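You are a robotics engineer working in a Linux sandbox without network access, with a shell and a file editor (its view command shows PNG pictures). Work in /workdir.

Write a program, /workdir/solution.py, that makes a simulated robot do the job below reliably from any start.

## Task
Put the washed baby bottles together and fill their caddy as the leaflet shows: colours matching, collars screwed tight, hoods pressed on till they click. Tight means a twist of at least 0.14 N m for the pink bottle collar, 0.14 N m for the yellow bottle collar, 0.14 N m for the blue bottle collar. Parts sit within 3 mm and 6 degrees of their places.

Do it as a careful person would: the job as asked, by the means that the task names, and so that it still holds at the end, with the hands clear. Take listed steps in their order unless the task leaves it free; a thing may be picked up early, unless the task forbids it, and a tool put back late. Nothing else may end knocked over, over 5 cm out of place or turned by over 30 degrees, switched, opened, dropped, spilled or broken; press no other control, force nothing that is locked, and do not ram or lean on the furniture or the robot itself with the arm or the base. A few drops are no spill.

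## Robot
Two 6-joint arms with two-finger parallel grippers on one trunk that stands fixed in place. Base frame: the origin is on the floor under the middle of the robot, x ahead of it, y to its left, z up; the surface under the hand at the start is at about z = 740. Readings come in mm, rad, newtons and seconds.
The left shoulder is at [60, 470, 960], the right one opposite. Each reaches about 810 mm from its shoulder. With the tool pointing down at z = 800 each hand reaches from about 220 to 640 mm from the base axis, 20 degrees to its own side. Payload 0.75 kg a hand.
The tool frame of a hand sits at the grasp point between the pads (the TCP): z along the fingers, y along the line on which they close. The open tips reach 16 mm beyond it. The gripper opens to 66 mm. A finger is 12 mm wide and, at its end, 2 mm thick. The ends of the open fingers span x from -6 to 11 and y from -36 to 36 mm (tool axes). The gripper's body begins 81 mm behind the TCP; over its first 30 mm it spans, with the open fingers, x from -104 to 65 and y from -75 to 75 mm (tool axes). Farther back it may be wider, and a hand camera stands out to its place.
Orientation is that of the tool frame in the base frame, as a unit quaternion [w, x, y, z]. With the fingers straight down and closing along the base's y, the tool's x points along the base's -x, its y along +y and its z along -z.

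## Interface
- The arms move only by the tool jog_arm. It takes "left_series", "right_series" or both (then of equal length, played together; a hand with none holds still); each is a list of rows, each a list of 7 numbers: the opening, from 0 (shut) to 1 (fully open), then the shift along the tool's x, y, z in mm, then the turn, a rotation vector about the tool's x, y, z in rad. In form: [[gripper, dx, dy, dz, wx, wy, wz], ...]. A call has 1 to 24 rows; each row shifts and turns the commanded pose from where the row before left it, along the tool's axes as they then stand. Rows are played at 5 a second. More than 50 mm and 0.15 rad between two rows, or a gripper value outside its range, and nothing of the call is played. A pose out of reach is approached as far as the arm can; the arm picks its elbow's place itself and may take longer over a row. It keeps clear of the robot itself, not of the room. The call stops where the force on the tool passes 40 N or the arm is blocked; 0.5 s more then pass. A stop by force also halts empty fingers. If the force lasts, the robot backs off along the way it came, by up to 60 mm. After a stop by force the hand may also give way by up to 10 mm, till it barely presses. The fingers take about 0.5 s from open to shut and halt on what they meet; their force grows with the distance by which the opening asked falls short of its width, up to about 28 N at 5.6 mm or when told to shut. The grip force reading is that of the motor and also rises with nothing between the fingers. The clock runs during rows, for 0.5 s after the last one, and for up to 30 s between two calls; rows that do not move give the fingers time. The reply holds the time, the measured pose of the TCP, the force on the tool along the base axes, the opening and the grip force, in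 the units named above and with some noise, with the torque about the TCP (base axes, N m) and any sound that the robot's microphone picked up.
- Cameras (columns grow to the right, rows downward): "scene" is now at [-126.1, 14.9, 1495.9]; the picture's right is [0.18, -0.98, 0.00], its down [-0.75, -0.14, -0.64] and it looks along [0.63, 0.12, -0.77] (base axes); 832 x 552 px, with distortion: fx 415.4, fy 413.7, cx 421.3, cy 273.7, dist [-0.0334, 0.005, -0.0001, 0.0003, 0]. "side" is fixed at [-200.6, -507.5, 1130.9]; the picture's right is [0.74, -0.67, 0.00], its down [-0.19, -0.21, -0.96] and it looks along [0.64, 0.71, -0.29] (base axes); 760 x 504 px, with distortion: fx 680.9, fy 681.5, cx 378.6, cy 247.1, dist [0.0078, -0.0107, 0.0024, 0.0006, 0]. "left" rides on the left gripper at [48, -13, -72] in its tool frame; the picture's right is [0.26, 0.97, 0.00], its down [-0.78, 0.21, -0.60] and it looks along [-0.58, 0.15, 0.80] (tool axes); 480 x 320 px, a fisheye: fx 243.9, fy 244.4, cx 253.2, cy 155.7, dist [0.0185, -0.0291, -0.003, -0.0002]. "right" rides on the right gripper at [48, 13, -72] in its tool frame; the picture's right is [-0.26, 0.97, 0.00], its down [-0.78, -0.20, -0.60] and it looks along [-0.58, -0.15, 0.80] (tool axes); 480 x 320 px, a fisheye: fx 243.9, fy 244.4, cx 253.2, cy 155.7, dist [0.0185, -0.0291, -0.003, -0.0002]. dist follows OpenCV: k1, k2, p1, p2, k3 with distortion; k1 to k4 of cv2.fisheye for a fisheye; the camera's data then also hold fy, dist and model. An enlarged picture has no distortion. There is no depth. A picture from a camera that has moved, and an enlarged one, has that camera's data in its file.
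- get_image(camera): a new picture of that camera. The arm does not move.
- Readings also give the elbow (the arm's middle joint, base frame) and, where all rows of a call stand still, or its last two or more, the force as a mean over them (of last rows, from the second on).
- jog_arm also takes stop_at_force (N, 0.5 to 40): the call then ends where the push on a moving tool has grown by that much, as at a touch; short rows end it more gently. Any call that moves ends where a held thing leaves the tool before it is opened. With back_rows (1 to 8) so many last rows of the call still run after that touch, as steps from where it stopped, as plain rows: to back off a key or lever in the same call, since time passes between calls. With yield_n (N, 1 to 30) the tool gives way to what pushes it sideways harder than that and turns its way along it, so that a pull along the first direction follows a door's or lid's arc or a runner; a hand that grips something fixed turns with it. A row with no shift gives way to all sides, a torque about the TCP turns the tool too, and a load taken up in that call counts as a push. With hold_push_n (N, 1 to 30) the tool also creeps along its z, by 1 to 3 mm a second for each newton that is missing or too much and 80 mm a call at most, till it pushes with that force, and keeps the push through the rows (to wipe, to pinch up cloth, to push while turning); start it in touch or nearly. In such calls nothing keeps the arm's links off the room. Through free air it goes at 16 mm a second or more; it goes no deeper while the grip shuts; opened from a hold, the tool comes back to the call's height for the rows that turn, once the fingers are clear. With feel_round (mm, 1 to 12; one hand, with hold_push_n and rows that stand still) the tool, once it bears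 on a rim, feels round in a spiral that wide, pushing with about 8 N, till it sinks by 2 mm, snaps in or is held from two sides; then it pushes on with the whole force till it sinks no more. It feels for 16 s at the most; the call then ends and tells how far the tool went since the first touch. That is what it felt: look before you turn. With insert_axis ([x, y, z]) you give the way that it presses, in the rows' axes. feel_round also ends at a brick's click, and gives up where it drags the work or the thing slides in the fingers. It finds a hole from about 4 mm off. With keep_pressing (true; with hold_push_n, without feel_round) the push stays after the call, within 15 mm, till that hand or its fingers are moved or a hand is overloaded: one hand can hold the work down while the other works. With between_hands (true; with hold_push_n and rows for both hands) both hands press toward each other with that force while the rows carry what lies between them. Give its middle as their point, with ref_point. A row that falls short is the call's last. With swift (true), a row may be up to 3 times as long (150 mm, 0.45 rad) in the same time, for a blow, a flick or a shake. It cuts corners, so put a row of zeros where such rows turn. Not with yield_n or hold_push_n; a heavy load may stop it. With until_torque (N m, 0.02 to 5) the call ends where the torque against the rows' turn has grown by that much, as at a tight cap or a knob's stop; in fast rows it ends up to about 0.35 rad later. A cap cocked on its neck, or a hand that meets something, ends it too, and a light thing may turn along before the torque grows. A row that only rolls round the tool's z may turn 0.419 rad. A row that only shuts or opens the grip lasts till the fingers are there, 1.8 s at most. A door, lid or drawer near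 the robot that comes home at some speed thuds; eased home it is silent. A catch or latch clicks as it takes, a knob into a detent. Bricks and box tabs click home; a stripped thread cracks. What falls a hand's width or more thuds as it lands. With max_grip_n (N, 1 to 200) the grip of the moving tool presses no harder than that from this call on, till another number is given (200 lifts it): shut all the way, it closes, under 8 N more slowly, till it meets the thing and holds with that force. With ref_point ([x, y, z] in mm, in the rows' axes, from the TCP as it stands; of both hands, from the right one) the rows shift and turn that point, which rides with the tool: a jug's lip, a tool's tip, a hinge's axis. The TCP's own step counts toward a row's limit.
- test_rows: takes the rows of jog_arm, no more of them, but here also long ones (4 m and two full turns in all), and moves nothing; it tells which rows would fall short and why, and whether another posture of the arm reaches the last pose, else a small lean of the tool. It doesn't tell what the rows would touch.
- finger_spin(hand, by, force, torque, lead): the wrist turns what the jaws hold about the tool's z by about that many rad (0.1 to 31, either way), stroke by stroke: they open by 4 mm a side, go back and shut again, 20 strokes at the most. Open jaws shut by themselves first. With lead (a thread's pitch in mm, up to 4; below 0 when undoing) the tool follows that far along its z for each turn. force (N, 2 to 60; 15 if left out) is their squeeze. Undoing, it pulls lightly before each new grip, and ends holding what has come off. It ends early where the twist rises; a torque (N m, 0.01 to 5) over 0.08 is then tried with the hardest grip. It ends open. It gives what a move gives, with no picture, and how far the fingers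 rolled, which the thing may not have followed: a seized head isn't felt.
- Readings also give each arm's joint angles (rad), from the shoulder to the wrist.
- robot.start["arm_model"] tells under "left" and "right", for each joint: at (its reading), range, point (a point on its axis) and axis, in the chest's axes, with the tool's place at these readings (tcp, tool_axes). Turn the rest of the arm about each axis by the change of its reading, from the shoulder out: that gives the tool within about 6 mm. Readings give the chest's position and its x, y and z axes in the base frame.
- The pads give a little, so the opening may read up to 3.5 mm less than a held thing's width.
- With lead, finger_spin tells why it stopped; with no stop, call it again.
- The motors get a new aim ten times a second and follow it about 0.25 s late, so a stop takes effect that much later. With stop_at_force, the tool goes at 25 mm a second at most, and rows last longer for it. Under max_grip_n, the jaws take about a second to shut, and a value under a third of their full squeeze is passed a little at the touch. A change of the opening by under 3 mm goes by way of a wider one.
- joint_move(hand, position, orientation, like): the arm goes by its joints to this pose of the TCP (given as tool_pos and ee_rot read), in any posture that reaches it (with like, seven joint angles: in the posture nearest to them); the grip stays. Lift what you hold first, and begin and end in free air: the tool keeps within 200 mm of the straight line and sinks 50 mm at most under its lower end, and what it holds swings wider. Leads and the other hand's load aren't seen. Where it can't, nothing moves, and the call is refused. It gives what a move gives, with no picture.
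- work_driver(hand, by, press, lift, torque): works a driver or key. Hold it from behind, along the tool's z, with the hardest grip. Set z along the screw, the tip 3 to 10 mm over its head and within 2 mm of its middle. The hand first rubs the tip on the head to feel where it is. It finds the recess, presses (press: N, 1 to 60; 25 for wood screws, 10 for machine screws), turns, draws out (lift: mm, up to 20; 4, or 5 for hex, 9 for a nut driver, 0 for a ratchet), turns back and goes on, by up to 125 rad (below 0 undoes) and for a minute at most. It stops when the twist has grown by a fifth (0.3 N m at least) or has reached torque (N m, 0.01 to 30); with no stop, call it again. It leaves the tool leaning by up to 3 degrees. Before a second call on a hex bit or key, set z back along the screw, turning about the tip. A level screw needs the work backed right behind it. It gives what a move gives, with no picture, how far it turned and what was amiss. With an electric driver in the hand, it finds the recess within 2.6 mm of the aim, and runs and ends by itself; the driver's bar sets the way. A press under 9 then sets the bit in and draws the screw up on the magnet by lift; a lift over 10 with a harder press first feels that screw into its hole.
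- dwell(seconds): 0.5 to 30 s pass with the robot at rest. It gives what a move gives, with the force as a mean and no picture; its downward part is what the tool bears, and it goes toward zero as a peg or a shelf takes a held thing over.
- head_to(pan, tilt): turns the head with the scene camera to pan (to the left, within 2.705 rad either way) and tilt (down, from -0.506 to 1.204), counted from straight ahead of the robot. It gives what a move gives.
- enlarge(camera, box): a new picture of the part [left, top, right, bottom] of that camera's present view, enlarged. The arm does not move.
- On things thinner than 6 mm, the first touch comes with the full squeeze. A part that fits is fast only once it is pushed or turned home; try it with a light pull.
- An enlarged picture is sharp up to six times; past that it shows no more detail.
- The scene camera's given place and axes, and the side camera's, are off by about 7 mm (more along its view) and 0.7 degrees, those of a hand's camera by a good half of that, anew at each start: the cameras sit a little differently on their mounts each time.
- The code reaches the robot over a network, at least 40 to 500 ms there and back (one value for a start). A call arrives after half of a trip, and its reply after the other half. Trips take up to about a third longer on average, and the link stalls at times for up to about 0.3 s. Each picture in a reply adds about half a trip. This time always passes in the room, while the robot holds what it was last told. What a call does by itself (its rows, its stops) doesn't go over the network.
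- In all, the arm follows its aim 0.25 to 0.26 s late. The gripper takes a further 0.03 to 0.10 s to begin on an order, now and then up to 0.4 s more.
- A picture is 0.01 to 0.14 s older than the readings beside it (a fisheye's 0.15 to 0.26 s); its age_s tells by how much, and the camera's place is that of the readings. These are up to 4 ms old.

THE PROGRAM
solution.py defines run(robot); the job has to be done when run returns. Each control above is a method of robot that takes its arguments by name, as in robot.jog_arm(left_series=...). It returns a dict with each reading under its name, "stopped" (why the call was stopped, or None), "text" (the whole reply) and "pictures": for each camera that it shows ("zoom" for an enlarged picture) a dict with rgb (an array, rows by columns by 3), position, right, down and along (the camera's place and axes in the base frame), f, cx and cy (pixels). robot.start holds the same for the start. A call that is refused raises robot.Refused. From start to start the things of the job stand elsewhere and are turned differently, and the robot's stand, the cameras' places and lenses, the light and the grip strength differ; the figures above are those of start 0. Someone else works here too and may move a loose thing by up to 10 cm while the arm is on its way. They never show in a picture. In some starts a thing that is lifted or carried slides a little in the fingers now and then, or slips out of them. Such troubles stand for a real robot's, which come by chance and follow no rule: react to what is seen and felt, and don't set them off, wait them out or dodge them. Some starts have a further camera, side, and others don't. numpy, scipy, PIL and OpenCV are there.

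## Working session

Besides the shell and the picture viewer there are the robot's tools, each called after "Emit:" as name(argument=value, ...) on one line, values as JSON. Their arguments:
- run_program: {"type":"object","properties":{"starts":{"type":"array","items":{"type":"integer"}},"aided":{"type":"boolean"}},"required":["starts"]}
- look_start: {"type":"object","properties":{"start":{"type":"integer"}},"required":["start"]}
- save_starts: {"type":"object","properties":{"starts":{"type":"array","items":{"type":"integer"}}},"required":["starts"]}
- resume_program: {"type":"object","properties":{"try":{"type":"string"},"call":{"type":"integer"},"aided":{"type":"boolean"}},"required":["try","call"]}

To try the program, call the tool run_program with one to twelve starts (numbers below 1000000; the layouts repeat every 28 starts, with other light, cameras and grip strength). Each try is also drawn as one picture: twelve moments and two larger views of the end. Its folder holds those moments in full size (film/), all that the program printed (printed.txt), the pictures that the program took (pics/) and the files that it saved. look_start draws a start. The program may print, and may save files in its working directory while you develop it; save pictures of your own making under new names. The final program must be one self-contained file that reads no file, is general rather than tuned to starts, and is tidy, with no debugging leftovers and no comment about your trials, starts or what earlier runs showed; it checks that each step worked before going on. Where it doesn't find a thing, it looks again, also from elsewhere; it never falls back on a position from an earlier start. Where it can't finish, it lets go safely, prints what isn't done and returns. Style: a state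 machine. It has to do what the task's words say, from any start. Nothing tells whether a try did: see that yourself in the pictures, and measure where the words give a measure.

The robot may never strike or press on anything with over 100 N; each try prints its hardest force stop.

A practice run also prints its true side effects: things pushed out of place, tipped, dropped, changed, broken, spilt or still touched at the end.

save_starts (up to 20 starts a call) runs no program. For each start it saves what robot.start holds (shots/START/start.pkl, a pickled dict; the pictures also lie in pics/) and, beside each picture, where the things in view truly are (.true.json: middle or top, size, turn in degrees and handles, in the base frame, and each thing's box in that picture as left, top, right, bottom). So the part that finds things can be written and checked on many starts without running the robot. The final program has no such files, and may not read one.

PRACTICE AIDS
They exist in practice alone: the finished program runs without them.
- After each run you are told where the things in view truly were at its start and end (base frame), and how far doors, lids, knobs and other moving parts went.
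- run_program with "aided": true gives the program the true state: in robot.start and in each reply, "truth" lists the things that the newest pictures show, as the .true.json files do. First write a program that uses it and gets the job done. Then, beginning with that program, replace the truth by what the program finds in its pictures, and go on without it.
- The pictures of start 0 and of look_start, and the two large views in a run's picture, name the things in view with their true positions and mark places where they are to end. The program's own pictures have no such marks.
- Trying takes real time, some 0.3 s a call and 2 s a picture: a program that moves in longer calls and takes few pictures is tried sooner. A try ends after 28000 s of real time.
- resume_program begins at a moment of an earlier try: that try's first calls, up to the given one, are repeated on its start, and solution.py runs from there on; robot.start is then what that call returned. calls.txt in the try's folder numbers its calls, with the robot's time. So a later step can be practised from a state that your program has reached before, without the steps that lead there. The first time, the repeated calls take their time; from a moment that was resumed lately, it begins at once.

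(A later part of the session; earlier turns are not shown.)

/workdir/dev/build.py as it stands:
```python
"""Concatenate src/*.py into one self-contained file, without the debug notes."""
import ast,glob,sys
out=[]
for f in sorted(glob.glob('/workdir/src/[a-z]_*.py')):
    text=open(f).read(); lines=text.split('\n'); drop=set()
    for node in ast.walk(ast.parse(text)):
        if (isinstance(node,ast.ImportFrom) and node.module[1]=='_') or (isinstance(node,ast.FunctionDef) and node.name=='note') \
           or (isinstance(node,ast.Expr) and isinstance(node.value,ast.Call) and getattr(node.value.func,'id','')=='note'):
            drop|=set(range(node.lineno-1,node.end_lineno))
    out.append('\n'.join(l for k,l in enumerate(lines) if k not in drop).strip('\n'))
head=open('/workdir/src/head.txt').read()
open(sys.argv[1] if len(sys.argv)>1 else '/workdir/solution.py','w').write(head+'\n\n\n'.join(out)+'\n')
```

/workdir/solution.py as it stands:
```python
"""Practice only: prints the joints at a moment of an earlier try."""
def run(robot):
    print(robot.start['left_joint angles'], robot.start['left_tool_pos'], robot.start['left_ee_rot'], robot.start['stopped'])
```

```bash
cd /workdir && ls && wc -l src/*.py
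```

```text
dev
old
pics
runs
shots
solution.py
src
start0
tmp
  163 src/a_geom.py
  468 src/b_vision.py
   83 src/c_parts.py
  242 src/d_arm.py
  382 src/e_world.py
  314 src/f_moves.py
  456 src/g_job.py
 2108 total
```

```bash
cd /workdir && python3 dev/build.py && cat src/a_geom.py
```

```text
import time
from collections import namedtuple
from enum import Enum, auto
from functools import lru_cache

import cv2
import numpy as np
from scipy.spatial import ConvexHull
from scipy.spatial.transform import Rotation

X, Y, Z = np.eye(3)


# ---------------------------------------------------------------- geometry

def unit(v):
    v = np.asarray(v, float)
    return v / np.maximum(np.linalg.norm(v, axis=-1, keepdims=True), 1e-12)


def norm(v):
    return float(np.linalg.norm(v))


def turn(vector):
    """Rotation matrix of a rotation vector."""
    return cv2.Rodrigues(np.asarray(vector, float))[0]


def turn_vector(matrix):
    return Rotation.from_matrix(matrix).as_rotvec()


def swing(a, b):
    """The smallest rotation that takes direction a to direction b."""
    c = np.cross(unit(a), unit(b))
    if norm(c) < 1e-9 and np.dot(a, b) < 0:
        return turn(np.pi * unit(np.cross(a, [0.6, 0.48, 0.64])))
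    return turn(unit(c) * np.arctan2(norm(c), unit(a) @ unit(b)))


def angle_between(a, b):
    return float(np.arccos(np.clip(unit(a) @ unit(b), -1, 1)))


def wrap(angle):
    return (angle + np.pi) % (2 * np.pi) - np.pi


class Pose:
    """A rigid transform: axes R (as columns) and origin p in mm."""

    def __init__(self, R=None, p=(0, 0, 0)):
        self.R = np.eye(3) if R is None else np.array(R, float)
        self.p = np.array(p, float)

    def __matmul__(self, other):
        return Pose(self.R @ other.R, self.R @ other.p + self.p)

    def __call__(self, points):
        return np.asarray(points, float) @ self.R.T + self.p

    def inv(self):
        return Pose(self.R.T, -self.R.T @ self.p)

    def shifted(self, by):
        return Pose(self.R, self.p + by)

    def advanced(self, mm):
        return self.shifted(mm * self.z)

    def turned(self, R, about):
        return Pose(R @ self.R, R @ (self.p - about) + about)

    def blend(self, other, s):
        return Pose(turn(s * turn_vector(other.R @ self.R.T)) @ self.R, self.p + s * (other.p - self.p))

    def offset_to(self, other):
        """Shift and turn, along the base axes, that lead to the other pose."""
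        return np.r_[other.p - self.p, turn_vector(other.R @ self.R.T)]

    def nudged(self, offset):
        return Pose(turn(offset[3:]) @ self.R, self.p + offset[:3])

    @property
    def z(self):
        return self.R[:, 2]


# -------------------------------------------------------------- kinematics

SHOULDER = {'left': np.array([60., 470, 960]), 'right': np.array([60., -470, 960])}
UPPER_ARM = np.array([60., 0, 300])
FOREARM, HAND = 300.0, 200.0
JOINT_LOW = np.array([-3.054, -1.815, 0.035, -3.054, -1.832, -3.054])
JOINT_HIGH = np.array([3.054, 1.2217, 3.106, 3.054, 2.199, 3.054])
JOINT_AXES = (Z, Y, Y, X, Y, X)
TOOL_IN_WRIST = turn(Y * np.pi / 2)


def joints_of(reading, side):
    """The six joint angles, with the same sense of turning for both arms."""
    s = -1 if side == 'left' else 1
    return np.array(reading)[[0, 1, 3, 4, 5, 6]] * [s, 1, 1, s, 1, s]


def chain(q, side):
    """Tool pose, and a point on each joint's axis and its direction."""
    return cached_chain(tuple(q), side)


@lru_cache(maxsize=64)
def cached_chain(q, side):
    links = (0 * X, UPPER_ARM, FOREARM * X, 0 * X, HAND * X, 0 * X)
    R, p, points, axes = np.eye(3), SHOULDER[side], [], []
    for angle, axis, link in zip(np.subtract(q, [0, 0, np.pi / 2, 0, 0, 0]), JOINT_AXES, links):
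        points.append(p)
        axes.append(R @ axis)
        R = R @ turn(axis * angle)
        p = p + R @ link
    return Pose(R @ TOOL_IN_WRIST, p), np.array(points), np.array(axes)


def jacobian(q, side):
    tool, points, axes = chain(q, side)
    return np.vstack([np.cross(axes, tool.p - points).T, axes.T])


def solve_joints(pose, side, near=None):
    """Elbow-up joint angles for a tool pose (the wrist as near as can be to `near`), or None."""
    w = pose.p - HAND * pose.z - SHOULDER[side]
    upper, span = norm(UPPER_ARM), norm(w)
    if not 60 < span < upper + FOREARM - 0.5:
        return None
    lean = np.arctan2(UPPER_ARM[0], UPPER_ARM[2])
    at_shoulder = np.arccos((upper ** 2 + span ** 2 - FOREARM ** 2) / (2 * upper * span))
    at_elbow = np.arccos((upper ** 2 + FOREARM ** 2 - span ** 2) / (2 * upper * FOREARM))
    q = np.array([np.arctan2(w[1], w[0]), np.arctan2(norm(w[:2]), w[2]) - at_shoulder - lean,
                  np.pi - at_elbow + lean, 0, 0, 0])
    M = (turn(Z * q[0]) @ turn(Y * (q[1] + q[2] - np.pi / 2))).T @ pose.R @ TOOL_IN_WRIST.T
    q[3:] = np.arctan2(M[1, 0], -M[2, 0]), np.arccos(np.clip(M[0, 0], -1, 1)), np.arctan2(M[0, 1], M[0, 2])
    flipped = np.r_[q[:3], wrap(q[3] + np.pi), -q[4], wrap(q[5] + np.pi)]
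    if near is None:
        return q if abs(q[3]) <= abs(flipped[3]) else flipped
    return min((q, flipped), key=lambda c: norm(c - near))


def joint_margin(q):
    return -1.0 if q is None else float(min((q - JOINT_LOW).min(), (JOINT_HIGH - q).min()))


def heading(point, side):
    d = np.asarray(point)[:2] - SHOULDER[side][:2]
    return float(np.arctan2(d[1], d[0]))


def pointing(yaw, lean=0.0, roll=0.0):
    """Tool axes: down, leaning toward the direction `yaw` by `lean`, the camera on the near side."""
    return turn(Z * yaw) @ turn(Y * (np.pi - lean)) @ turn(Z * roll)


def note(*words):
    print('    ', *words)
```

```bash
cd /workdir && cat src/d_arm.py
```

```text
from c_parts import *


# ------------------------------------------------------------------ the arms

FULL_OPENING = 66.0


class Trouble(Exception):
    """A step did not work out."""


def pose_of(reply, side):
    w, x, y, z = reply[side + '_ee_rot']
    return Pose(Rotation.from_quat([x, y, z, w]).as_matrix(), reply[side + '_tool_pos'])


def eased(count):
    """Shares of a way, one for each row, slow at both ends."""
    s = np.arange(1, count + 1) / count
    return 0.35 * s + 0.65 * (1 - np.cos(np.pi * s)) / 2


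class Arm:
    """One arm, and the frame of its tool. Poses are true ones: the belief holds how the readings are off."""

    OFFSET_SPREAD = np.r_[np.radians([1.5, 1.5, 1.5, 4, 3, 3]), 5, 5, 4]
    PLAY_SPREAD = np.r_[np.radians([0.1, 0.12, 0.2, 0.45, 0.5, 0.4]), 0.7, 0.7, 0.8]
    FRICTION = np.array([2.0, 7.0, 5.0, 3.0, 3.5, 3.0]) * 1e-3

    def __init__(self, link, side):
        self.link, self.side, self.belief = link, side, link.belief
        self.offsets, self.play = self.belief.add(self.OFFSET_SPREAD), self.belief.add(self.PLAY_SPREAD)
        self.read(link.robot.start)
        self.aim, self.aim_known = self.reading, False
        self.goal = self.q
        self.grip = min(self.width / FULL_OPENING, 1.0)
        self.bias = np.zeros(3)
        mount = self.reading.inv() @ given_pose(link.robot.start['pictures'][side])
        self.camera = Frame(mount, self, self.belief, self.belief.add(spreads(3.5, 0.3)))
        self.held = None

    def read(self, reply):
        if self.side + '_tool_pos' in reply:
            self.q = joints_of(reply[self.side + '_joint angles'], self.side)
            self.refine(pose_of(reply, self.side))
            self.width = reply[self.side + '_grip_width']
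            self.squeeze = reply[self.side + '_finger_force']
            self.force = np.array(reply[self.side + '_contact_force'])
            self.moment = np.array(reply[self.side + '_moment'])

    def refine(self, reading):
        """Bring the joint angles in line with a reading of the tool's pose."""
        scale = np.array([1, 1, 1, 60, 60, 60])
        J = jacobian(self.q, self.side) * scale[:, None]
        rest = chain(self.q, self.side)[0].offset_to(reading) * scale
        self.reading, self.q = reading, self.q + np.linalg.solve(J.T @ J + 300 * np.eye(6), J.T @ rest)

    # -- the model of the true arm

    @property
    def error(self):
        return self.belief.mean[self.offsets] + self.belief.mean[self.play]

    def pose_at(self, q):
        error = self.error
        return chain(q + error[:6], self.side)[0].shifted(error[6:])

    @property
    def pose(self):
        return self.pose_at(self.q)

    def twists(self, belief):
        twists = np.zeros((6, len(belief.mean)))
        if belief is self.belief:
            _, points, axes = chain(self.q + self.error[:6], self.side)
            joints = np.vstack([np.cross(points + self.error[6:], axes).T, axes.T])
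            twists[:, self.offsets] = twists[:, self.play] = np.hstack([joints, np.eye(6)[:, :3]])
        return twists

    def joints_for(self, pose, near=None):
        """The readings at which the tool truly has this pose, or None."""
        error = self.error
        q = solve_joints(pose.shifted(-error[6:]), self.side, None if near is None else near + error[:6])
        return None if q is None else q - error[:6]

    def leeway(self, pose):
        """How far, in rad, the joints are from their limits and from a stretched elbow or wrist."""
        q = self.joints_for(pose)
        return -1.0 if q is None else min(joint_margin(q), q[2] - 0.37, abs(q[4]) - 0.1)

    def drawn_in(self, pose):
        """A pose in free air, brought a little nearer to the shoulder where it is beyond the arm's reach."""
        inward = unit((SHOULDER[self.side] - pose.p) * [1, 1, 0])
        nearer = (pose.shifted(inward * short) for short in range(0, 21, 5))
        return next((near for near in nearer if joint_margin(self.joints_for(near)) >= 0), pose)

    def forget_play(self, keep):
        self.belief.fade(self.play, keep, self.PLAY_SPREAD)

    def fingers(self):
        """Both fingers as bodies, the blades first."""
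        return [Body(FINGERS[sign][piece], 'black', Frame(Pose(None, Y * sign * self.width / 2), self))
                for piece in (0, 1) for sign in (-1, 1)]

    def bulk(self):
        """The palm and the links as bodies."""
        joints = chain(self.q, self.side)[1]
        links = [Pose(swing(Z, end - start), start) for start, end in zip(joints[1:3], joints[[2, 4]])]
        return ([Body(shape, 'black', Frame(self.pose)) for shape in PALM_SHAPES]
                + [Body(LINK_SHAPE, 'black', Frame(pose)) for pose in links])

    # -- moving

    def lag(self, q, direction):
        """How far each joint's command must lead it, given the way that it moves."""
        reach = norm((chain(q, self.side)[1][4] - SHOULDER[self.side])[:2]) / 500
        sag = np.array([0, -0.022 * reach, -0.005, 0, 0, 0])
        friction = self.FRICTION * [1, 1.8 * reach, 1, 1, 1, 1]
        return sag + direction * friction

    def play_rows(self, aims, grip=None, **options):
        """Send commanded poses as rows."""
        self.grip = self.grip if grip is None else float(np.clip(grip, 0, 1))
        rows = []
        for aim in aims:
            step = self.aim.offset_to(aim)
            count = int(max(norm(step[:3]) / 48, norm(step[3:]) / 0.145)) + 1
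            for part in [self.aim.blend(aim, (k + 1) / count) for k in range(count)]:
                local = self.aim.inv() @ part
                rows.append([self.grip, *map(float, local.p), *map(float, turn_vector(local.R))])
                self.aim = part
        for first in range(0, len(rows), 24):
            reply = self.link.call('jog_arm', **{self.side + '_series': rows[first:first + 24]}, **options)
            if reply['stopped']:
                self.lose_aim()
                raise Trouble(f'the {self.side} arm was stopped: {reply["stopped"]}')

    def lose_aim(self):
        """After a stop the commanded pose is no longer known: take it to be where the tool rests."""
        self.aim = chain(self.q + self.lag(self.q, np.zeros(6)), self.side)[0]
        self.aim_known, self.goal = False, self.q

    def follow(self, joints, **options):
        """Move through joint readings, with the commands leading by the expected lag."""
        aims, last = [], self.q
        direction = np.zeros(6)
        for k, q in enumerate(joints):
            ahead = joints[min(k + 1, len(joints) - 1)] - last
            direction = np.where(np.abs(ahead) > 1e-3, np.sign(ahead), direction)
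            aims.append(chain(q + self.lag(q, direction), self.side)[0].shifted(self.bias))
            last = np.where(np.abs(ahead) > 1e-3, q, last)
        self.goal = joints[-1]
        self.play_rows(aims, **options)

    def line(self, target, speed=120.0, start=None, **options):
        """Move the tool along a straight line, at `speed` mm a second."""
        start = start or self.pose_at(self.goal)
        step = start.offset_to(target)
        length = max(norm(step[:3]), 220 * norm(step[3:]))
        self.forget_play(np.exp(-length / 250))
        joints, q = [], self.q
        for s in eased(max(2, int(np.ceil(5 * length / speed)))):
            q = self.joints_for(start.blend(target, s), q)
            if joint_margin(q) < -0.015:
                raise Trouble(f'the {self.side} hand cannot reach {np.round(target.p)}')
            joints.append(q)
        self.follow(joints, **options)

    def swing_to(self, q):
        """Go by the joints to these readings, through free air."""
        self.forget_play(np.exp(-norm(q - self.q) / 0.5))
        aim = chain(q + self.lag(q, np.sign(np.round(q - self.q, 2))), self.side)[0]
        x, y, z, w = map(float, Rotation.from_matrix(aim.R).as_quat())
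        like = np.insert(joints_of(np.insert(q, 2, 0), self.side), 2, 0)
        reply = self.link.call('joint_move', hand=self.side, position=[float(v) for v in aim.p],
                               orientation=[w, x, y, z], like=[float(v) for v in like])
        self.aim, self.aim_known, self.goal = aim, True, q
        if reply['stopped']:
            self.lose_aim()
            raise Trouble(f'the {self.side} arm was stopped: {reply["stopped"]}')

    def creep(self, target, back, point=(0, 0, 0)):
        """Come slowly onto a pose from a little way back, and allow for the miss from then on."""
        across = unit(np.cross(Z, target.p - SHOULDER[self.side]))
        self.line(target.shifted(back + 3 * across), 70)
        self.line(target, 16)
        miss = target(point) - self.pose(point)
        self.bias = np.clip(self.bias + 0.7 * miss, -5, 5)

    def arrive(self, target, way):
        """Go slowly to a pose in the direction `way`, and on if the tool falls short of it."""
        self.line(target, 16)
        for _ in range(4):
            short = (target.p - self.pose.p) @ unit(way)
            if short < 2:
                break
            self.play_rows([self.aim.shifted(unit(way) * min(short, 4) * share) for share in (0.4, 0.8)])

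    def push(self, force, rows, roll=0.0, shift=(0, 0, 0), **options):
        """Press along the tool while it rolls; `shift` is a sideways correction along the base axes."""
        side, width = self.reading.R.T @ shift * [1, 1, 0], self.width
        series = [[self.grip, *map(float, side), 0, 0, 0]] + [[self.grip, 0, 0, 0, 0, 0, float(roll / rows)]] * rows
        self.aim_known = False
        reply = self.link.call('jog_arm', **{self.side + '_series': series}, hold_push_n=force, **options)
        if self.width < 0.7 * width:
            raise Trouble(f'the {self.side} fingers have slid off what they pressed on')
        return reply

    def set_grip(self, width, rows=2, **options):
        self.play_rows([self.aim] * rows, grip=width / FULL_OPENING, **options)


class Link:
    """The calls to the robot; it keeps both arms' readings up to date."""

    def __init__(self, robot):
        self.robot, self.belief = robot, Belief()
        self.arms = {side: Arm(self, side) for side in SHOULDER}
        self.heard = ''

    def call(self, name, **arguments):
        try:
            reply = getattr(self.robot, name)(**arguments)
        except self.robot.Refused as refusal:
            raise Trouble(f'{name} was refused: {refusal}')
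        for arm in self.arms.values():
            arm.read(reply)
        self.heard += str(reply.get('heard') or '')
        return reply

    def picture(self, camera, box=None):
        if camera in self.arms:
            time.sleep(0.25)
        if box is None:
            picture = self.call('get_image', camera=camera)['pictures'][camera]
        else:
            picture = self.call('enlarge', camera=camera, box=[int(round(v)) for v in box])['pictures']['zoom']
        if camera in self.arms:
            arm = self.arms[camera]
            arm.refine(given_pose(picture) @ arm.camera.rest.inv())
        return picture
```

```bash
cd /workdir; cat src/f_moves.py
```

```text
from e_world import *


# ------------------------------------------------------- moving and gripping

# Where the fingertips end along a part (as a rule, at full stretch, upside down), its width there, the squeeze.
Grip = namedtuple('Grip', 'tips far_tips inverted_tips width squeeze')
GRIPS = {'bottle': Grip(64.0, 50.0, 26.0, 52.0, 200), 'teat': Grip(10.5, 10.5, 16.0, 27.0, 14),
         'collar': Grip(3.5, 5.0, 14.0, 47.0, 200), 'hood': Grip(14.0, 22.0, 22.0, 44.0, 200),
         'brush': Grip(39.0, 39.0, 39.0, 13.0, 200)}
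FINGERTIP = 17.0
TIP_CORNERS = np.array([[7.7, 0, FINGERTIP], [-2.1, 0, FINGERTIP]])
EMPTY_WIDTH = 4.0
AMPLE_ROOM = 12.0
FERRY_COST = 9.0
FERRY_SPOTS = [np.array([x, y, TABLE]) for x in range(300, 421, 20) for y in range(-60, 261, 20)]
# The palm stays on the near side of the leaflet, which leans back from this x by so much for each mm of height.
BACK_EDGE, BACK_SLOPE = 690.0, 0.4


def stands(part):
    return abs(part.pose.z[2]) > 0.8


def opening_for(part):
    return min(GRIPS[part.kind].width + (35 if part.fallen else 17), FULL_OPENING)


def lean_of(held):
    """The lean of the tool at which a part, held as `held` in tool axes, is upright."""
    return float(np.arctan2(-held.z[0], -held.z[2]))


def ferries_needed(arm, kind, held, slack):
    """0 if a part that is held thus can go to its place, 1 if it can be stood up to be taken anew, else many."""
    lean = np.degrees(lean_of(held))
    if kind == 'brush':
        return 0 if arm.side == 'left' and abs(lean - 50) < 5 + 2 * slack else 4
    if arm.side == 'left' and not slack < abs(lean) < 180 - slack:
        return 0
    return 1 if -55 < lean < 85 else 4


def grasp_of(part, yaw, lean=0.0, far=False):
    """The tool pose that takes a part across its axis; if it is far, with the ends of the fingers."""
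    grip, axis, R = GRIPS[part.kind], part.pose.z, pointing(yaw, lean)
    if stands(part):
        R = swing(Z, axis * np.sign(axis[2])) @ R
    else:
        R = swing(R[:, 1], R[:, 1] - (R[:, 1] @ axis) * axis) @ R
    depth, from_top = 10.0 if far else 6.0, -R[:, 2] @ axis
    if from_top > 0.15:
        height = (grip.far_tips if far else grip.tips) - ((TIP_CORNERS - Z * depth) @ R.T @ axis).min()
    else:
        height = np.interp(from_top, (-1, 0), (grip.inverted_tips - FINGERTIP + depth, MIDDLES[part.kind]))
    grasp = Pose(R, part.pose(Z * height)).advanced(-depth)
    return grasp.shifted(Z * max(TABLE + 2 - grasp(TIP_CORNERS)[:, 2].min(), 0))


def holding_at(part, place, yaw, lean):
    """The tool pose that has a held part stand upright with its foot at a place."""
    tool = Pose(pointing(yaw, lean))
    pose = tool @ part.frame.local
    return tool.turned(swing(pose.z, Z), pose.p).shifted(place - pose.p)


def laying_at(part, spot, yaw, lean):
    """The tool pose at which a held part, or else a fingertip, touches the table at a spot."""
    tool, (r, z) = Pose(pointing(yaw, lean)), part.shape.profile.T
    pose = tool @ part.frame.local
    lowest = min(pose.p[2] + (z * pose.z[2] - r * norm(pose.z[:2])).min(), tool(TIP_CORNERS)[:, 2].min() - 1.5)
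    return tool.shifted(spot - [*pose(Z * MIDDLES[part.kind])[:2], lowest])


def yaws_at(arm, point, span=100, step=10):
    """Directions in which a hand may face at a point, as (cost, yaw)."""
    return [(2 * abs(off), heading(point, arm.side) + off) for off in np.radians(range(-span, span + 1, step))]


def best_of(options, room_of):
    """Of options (cost, ...), the one with most room for its cost: (worth, ...), or None if none has room."""
    best = None
    for cost, *option in sorted(options, key=lambda option: option[0]):
        if best and AMPLE_ROOM - cost <= best[0]:
            break
        room = min(room_of(*option), AMPLE_ROOM)
        if room > 1 and (best is None or room - cost > best[0]):
            best = (room - cost, *option)
    return best


class Mover:
    """Safe travel, picking up and setting down."""

    def __init__(self, world):
        self.world, self.arms = world, world.link.arms

    # -- planning

    def outside(self, arm):
        """Points on a hand and on what it holds, in tool axes."""
        points = hand_points(max(arm.width, arm.grip * FULL_OPENING))
        return points if arm.held is None else np.vstack([points, arm.held.frame.local(arm.held.points)])

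    def room(self, arm, poses, points, ignore=(), extra=()):
        """The room round a hand at some poses; below 0 if one is out of reach, too low or too far back."""
        room = np.inf
        for pose in poses:
            x, _, height = (pose(PALM_POINTS) - Z * TABLE).T
            room = min(room, 250 * arm.leeway(pose), height.min(), (BACK_EDGE + BACK_SLOPE * height - x).min())
            if room < 0:
                return room
        return min(room, *(self.world.clearance(pose(points), ignore, extra) for pose in poses))

    def plan_pick(self, part, extra=()):
        """The best way to take a part, also with extra bodies about: (worth, arm, yaw, lean, far), or None."""
        points, options = hand_points(opening_for(part)), []
        beneath = [body for body in (*self.world.at('caddy'), *self.world.fixtures)
                   if norm((body.pose.p - part.pose.p)[:2]) < 15]

        def room_of(arm, *way):
            grasp = grasp_of(part, *way)
            poses = [grasp, grasp.advanced(-32), grasp.advanced(-75), grasp.shifted(Z * 60)]
            return self.room(arm, poses, points, [part, *beneath], extra)

        for arm in self.arms.values():
            if stands(part):
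                yaws = yaws_at(arm, part.pose.p)
            else:
                along = np.arctan2(part.pose.z[1], part.pose.z[0]) + np.array([0, np.pi])
                yaws = [(abs(wrap(yaw - heading(part.pose.p, arm.side))), yaw) for yaw in along]
            for lean in np.radians(range(0 if stands(part) else -35, 66, 5)):
                for cost, yaw in yaws:
                    held = grasp_of(part, yaw, lean).inv() @ part.pose
                    cost += 10 * abs(lean) + FERRY_COST * ferries_needed(arm, part.kind, held, 1)
                    cost += 5 * sum(tried is arm and abs(wrap(y - yaw)) < 0.4 and abs(old - lean) < 0.15
                                    for tried, y, old, _ in part.ways_tried)
                    options += [(cost + 2 * far, arm, yaw, lean, far) for far in {False, lean > 0.6}]
        return best_of(options, room_of)

    def plan_ferry(self, arm, extra):
        """Where and how to lay down what a hand holds: (worth, spot, yaw, lean, tilt), or None.

        It is to rest upright if that can be done, else with its top toward the left shoulder.
        """
        part, points, options, free = arm.held, self.outside(arm), [], {}
        for index, spot in enumerate(FERRY_SPOTS):
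            take = Pose(pointing(heading(spot, 'left')), spot + Z * 20)
            if self.arms['left'].leeway(take) > 0.08:
                free[index] = self.world.clearance(take(hand_points(FULL_OPENING)), extra=extra)
        leans = [lean for lean in np.radians(range(-38, 66))
                 if laying_at(part, 0 * Z, 0, lean)(PALM_POINTS)[:, 2].min() > 10]
        for rank, degrees in enumerate(RESTING_TILTS[part.kind]):
            for tilt in np.radians([degrees, -degrees] if degrees % 180 else [degrees]):
                misfit, lean = min((abs(wrap(lean_of(part.frame.local) - lean - tilt)), lean) for lean in leans)
                for index in free:
                    spot = FERRY_SPOTS[index]
                    for cost, yaw in yaws_at(arm, spot, 160, 20):
                        off = abs(wrap(yaw - heading(spot, 'left') + np.pi * (tilt > 0)))
                        cost += 8 * abs(off - 0.6) if degrees % 180 else 0
                        cost += FERRY_COST * rank + 40 * misfit ** 2 + norm(spot - part.pose.p) / 100
                        options.append((cost, index, yaw, lean, tilt))

        def room_of(index, yaw, lean, _):
            if free[index] < 9:
                return 0
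            pose = laying_at(part, FERRY_SPOTS[index], yaw, lean)
            return min(free[index], self.room(arm, [pose, pose.shifted(Z * 55), pose.advanced(-70)], points)) - 8

        plan = best_of(options, room_of)
        return plan and (plan[0], FERRY_SPOTS[plan[1]], *plan[2:])

    # -- moving

    def travel(self, arm, pose, q=None):
        """Go through free air, in an arc as high as need be."""
        q = arm.joints_for(pose) if q is None else q
        if joint_margin(q) < 0:
            raise Trouble(f'the {arm.side} hand cannot reach {np.round(pose.p)}')
        if not arm.aim_known:
            arm.swing_to(arm.q)
        start, points = arm.goal, self.outside(arm)
        length = max(norm(arm.pose_at(start).p - pose.p) / 36, np.abs(q - start).max() / 0.1,
                     norm(arm.pose_at(start).offset_to(pose)[3:]) / 0.1)

        def room_at(joints):
            spots = arm.pose_at(joints)(points)
            return min(self.world.clearance(spots), spots[:, 2].min() - TABLE)

        enough, paths = min(room_at(start) - 3, room_at(q) - 3, 25), []
        for arc, steep in ((0, 0), (0.06, 0), (0.12, 0), (0.2, 0), (0.2, 0.2), (0.3, 0), (0.3, 0.2), (0.42, 0.1)):
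            path = [start + ramp(s, steep, 1 - steep) * (q - start) - arc * np.sin(np.pi * s) ** 0.7 * np.eye(6)[1]
                    for s in eased(int(length * (1 + 3 * steep) + 15 * arc) + 3)[:-1]] + [q]
            paths.append((min(map(room_at, path)), path))
            if paths[-1][0] > enough:
                break
        room, path = max(paths, key=lambda found: found[0])
        if room < min(enough, 3):
            raise Trouble(f'the {arm.side} hand has no free way to {np.round(pose.p)}')
        arm.forget_play(np.exp(-length / 8))
        arm.bias = np.zeros(3)
        arm.follow(path)
        if np.abs(arm.q - q).max() > 0.2:
            arm.swing_to(q)

    def park(self, *arms):
        for arm in arms:
            pose = Pose(pointing(0), SHOULDER[arm.side] * [1, 0.93, 1] + [210, 0, 50])
            if norm(arm.pose.p - pose.p) > 40:
                self.travel(arm, pose)

    def back_off(self, arm):
        """Open an empty hand, and draw a hand away from whatever it is near."""
        if arm.held is None and arm.grip == 0:
            arm.set_grip(arm.width + 17, rows=4)
        pose = arm.pose_at(arm.goal)
        points = pose(self.outside(arm))
        gaps = [part.distance(points).min() for part in self.world.at('hand') if arm.held is None]
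        if min(self.world.clearance(points), points[:, 2].min() - TABLE - 45, *gaps) < 25:
            ways = (Z * 45, Z * 20) if arm.held else (-60 * pose.z, Z * 45, -30 * pose.z)
            for end in (arm.drawn_in(pose.shifted(way)) for way in ways):
                if arm.leeway(end) > -0.1 and joint_margin(arm.joints_for(end, arm.q)) > -0.015:
                    arm.line(end, 60)
                    break

    # -- looking on the way

    def glance(self, arm, part):
        """Look at a part with a hand's camera. Tells whether it sits quite otherwise than was thought."""
        if part.place == 'hand':
            if part.holder.width < EMPTY_WIDTH:
                raise Trouble(f'the {part} has slipped out')
            part.loosen((1.0, 0.3, 1.0), (0.7, 1.5, 0.7))
        elif part.place == 'table':
            part.loosen((1.5, 1.5, 0))
        view = self.world.view(arm.side)
        self.world.observe(view)
        return (part.match < 0.6 or part.fallen) and self.world.refit(view, part)

    def sight(self, arm, part):
        """Look, and insist on seeing a part as it is thought to be."""
        if self.glance(arm, part):
            raise Trouble(f'the {part} has shifted')
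        if self.world.caddy_astray():
            raise Trouble('the caddy is not where it was')
        if part.agreement < 0.4:
            if part.place == 'table':
                part.lose()
            raise Trouble(f'the {part} is not where it was')

    def line_up(self, arm, target, back, part, tolerance=1.0):
        """Creep onto a pose and look, till it is met. `target` gives the pose from what is known by then."""
        for slack in (1.0, 1.2, 1.5, 1.8, 2.2):
            point = np.zeros(3) if arm.held is None else arm.held.frame.local.p
            arm.creep(target(), back, point)
            self.sight(arm, part)
            miss = target()(point) - arm.pose(point)
            note('miss', miss.round(1), np.degrees(angle_between(target().z, arm.pose.z)).round(1))
            if norm(np.cross(miss, unit(back))) < slack * tolerance and angle_between(target().z, arm.pose.z) < 0.03:
                return

    # -- gripping

    def take(self, arm, part, grasp, start=75):
        """Come at a part along the tool, looking on the way, and grip it. `grasp` gives the tool's pose."""
        grip = GRIPS[part.kind]
        arm.grip = opening_for(part) / FULL_OPENING
        self.travel(arm, grasp().advanced(-start))
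        self.sight(arm, part)
        arm.line(grasp().advanced(-40))
        self.sight(arm, part)
        self.line_up(arm, grasp, -15 * grasp().z, part, 1.8)
        if (grasp().p - arm.pose.p) @ grasp().z > 2:
            arm.arrive(grasp(), grasp().z)
        arm.set_grip(0, rows=5, max_grip_n=grip.squeeze)
        from_top = grasp().z @ part.pose.z < -0.9
        if not max(grip.width - 9, EMPTY_WIDTH) < arm.width < (grip.width if from_top else 2 * part.shape.radius) + 3:
            raise Trouble(f'the {arm.side} hand closed to {arm.width} mm on the {part}')
        self.world.leave_fixtures(part)
        held = arm.pose.inv() @ part.pose
        pads = held(Z * held.inv()(Z * 8)[2])
        held = held.turned(swing(held.z, held.z * [1, 0, 1]), pads).shifted(-Y * pads[1])
        part.put('hand', arm.pose @ held, IN_HAND, arm)
        arm.held, part.fallen = part, False

    def pick(self, arm, part, way):
        self.take(arm, part, lambda: grasp_of(part, *way))
        arm.line(arm.pose.shifted(Z * 60), 60)
        self.sight(arm, part)

    def let_go(self, arm):
        part, arm.held = arm.held, None
        arm.set_grip(max(opening_for(part), arm.width + 12), rows=4)

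    def set_down(self, arm, spot, yaw, lean, tilt):
        """Lay the held part on the table, where it comes to rest at about that tilt toward the yaw."""
        part = arm.held

        def over(height):
            return laying_at(part, spot + Z * height, yaw, lean)

        self.travel(arm, over(55))
        if self.glance(arm, part):
            raise Trouble(f'the {part} has shifted')
        arm.line(over(12), 70)
        self.glance(arm, part)
        arm.line(over(-1), 14)
        rest = resting(part.kind, np.degrees(abs(tilt)), yaw + np.pi * (tilt < 0))
        part.fallen = bool(tilt) or angle_between(rest.z, part.pose.z) > 0.2 or part.match < 0.4
        middle = Z * MIDDLES[part.kind]
        part.put('table', rest.shifted((part.pose(middle) - rest(middle)) * [1, 1, 0]), spreads((2, 2, 0.3), (0, 0, 3)))
        self.let_go(arm)
        arm.line(arm.pose.advanced(-70), 70)
        self.glance(arm, part)
```

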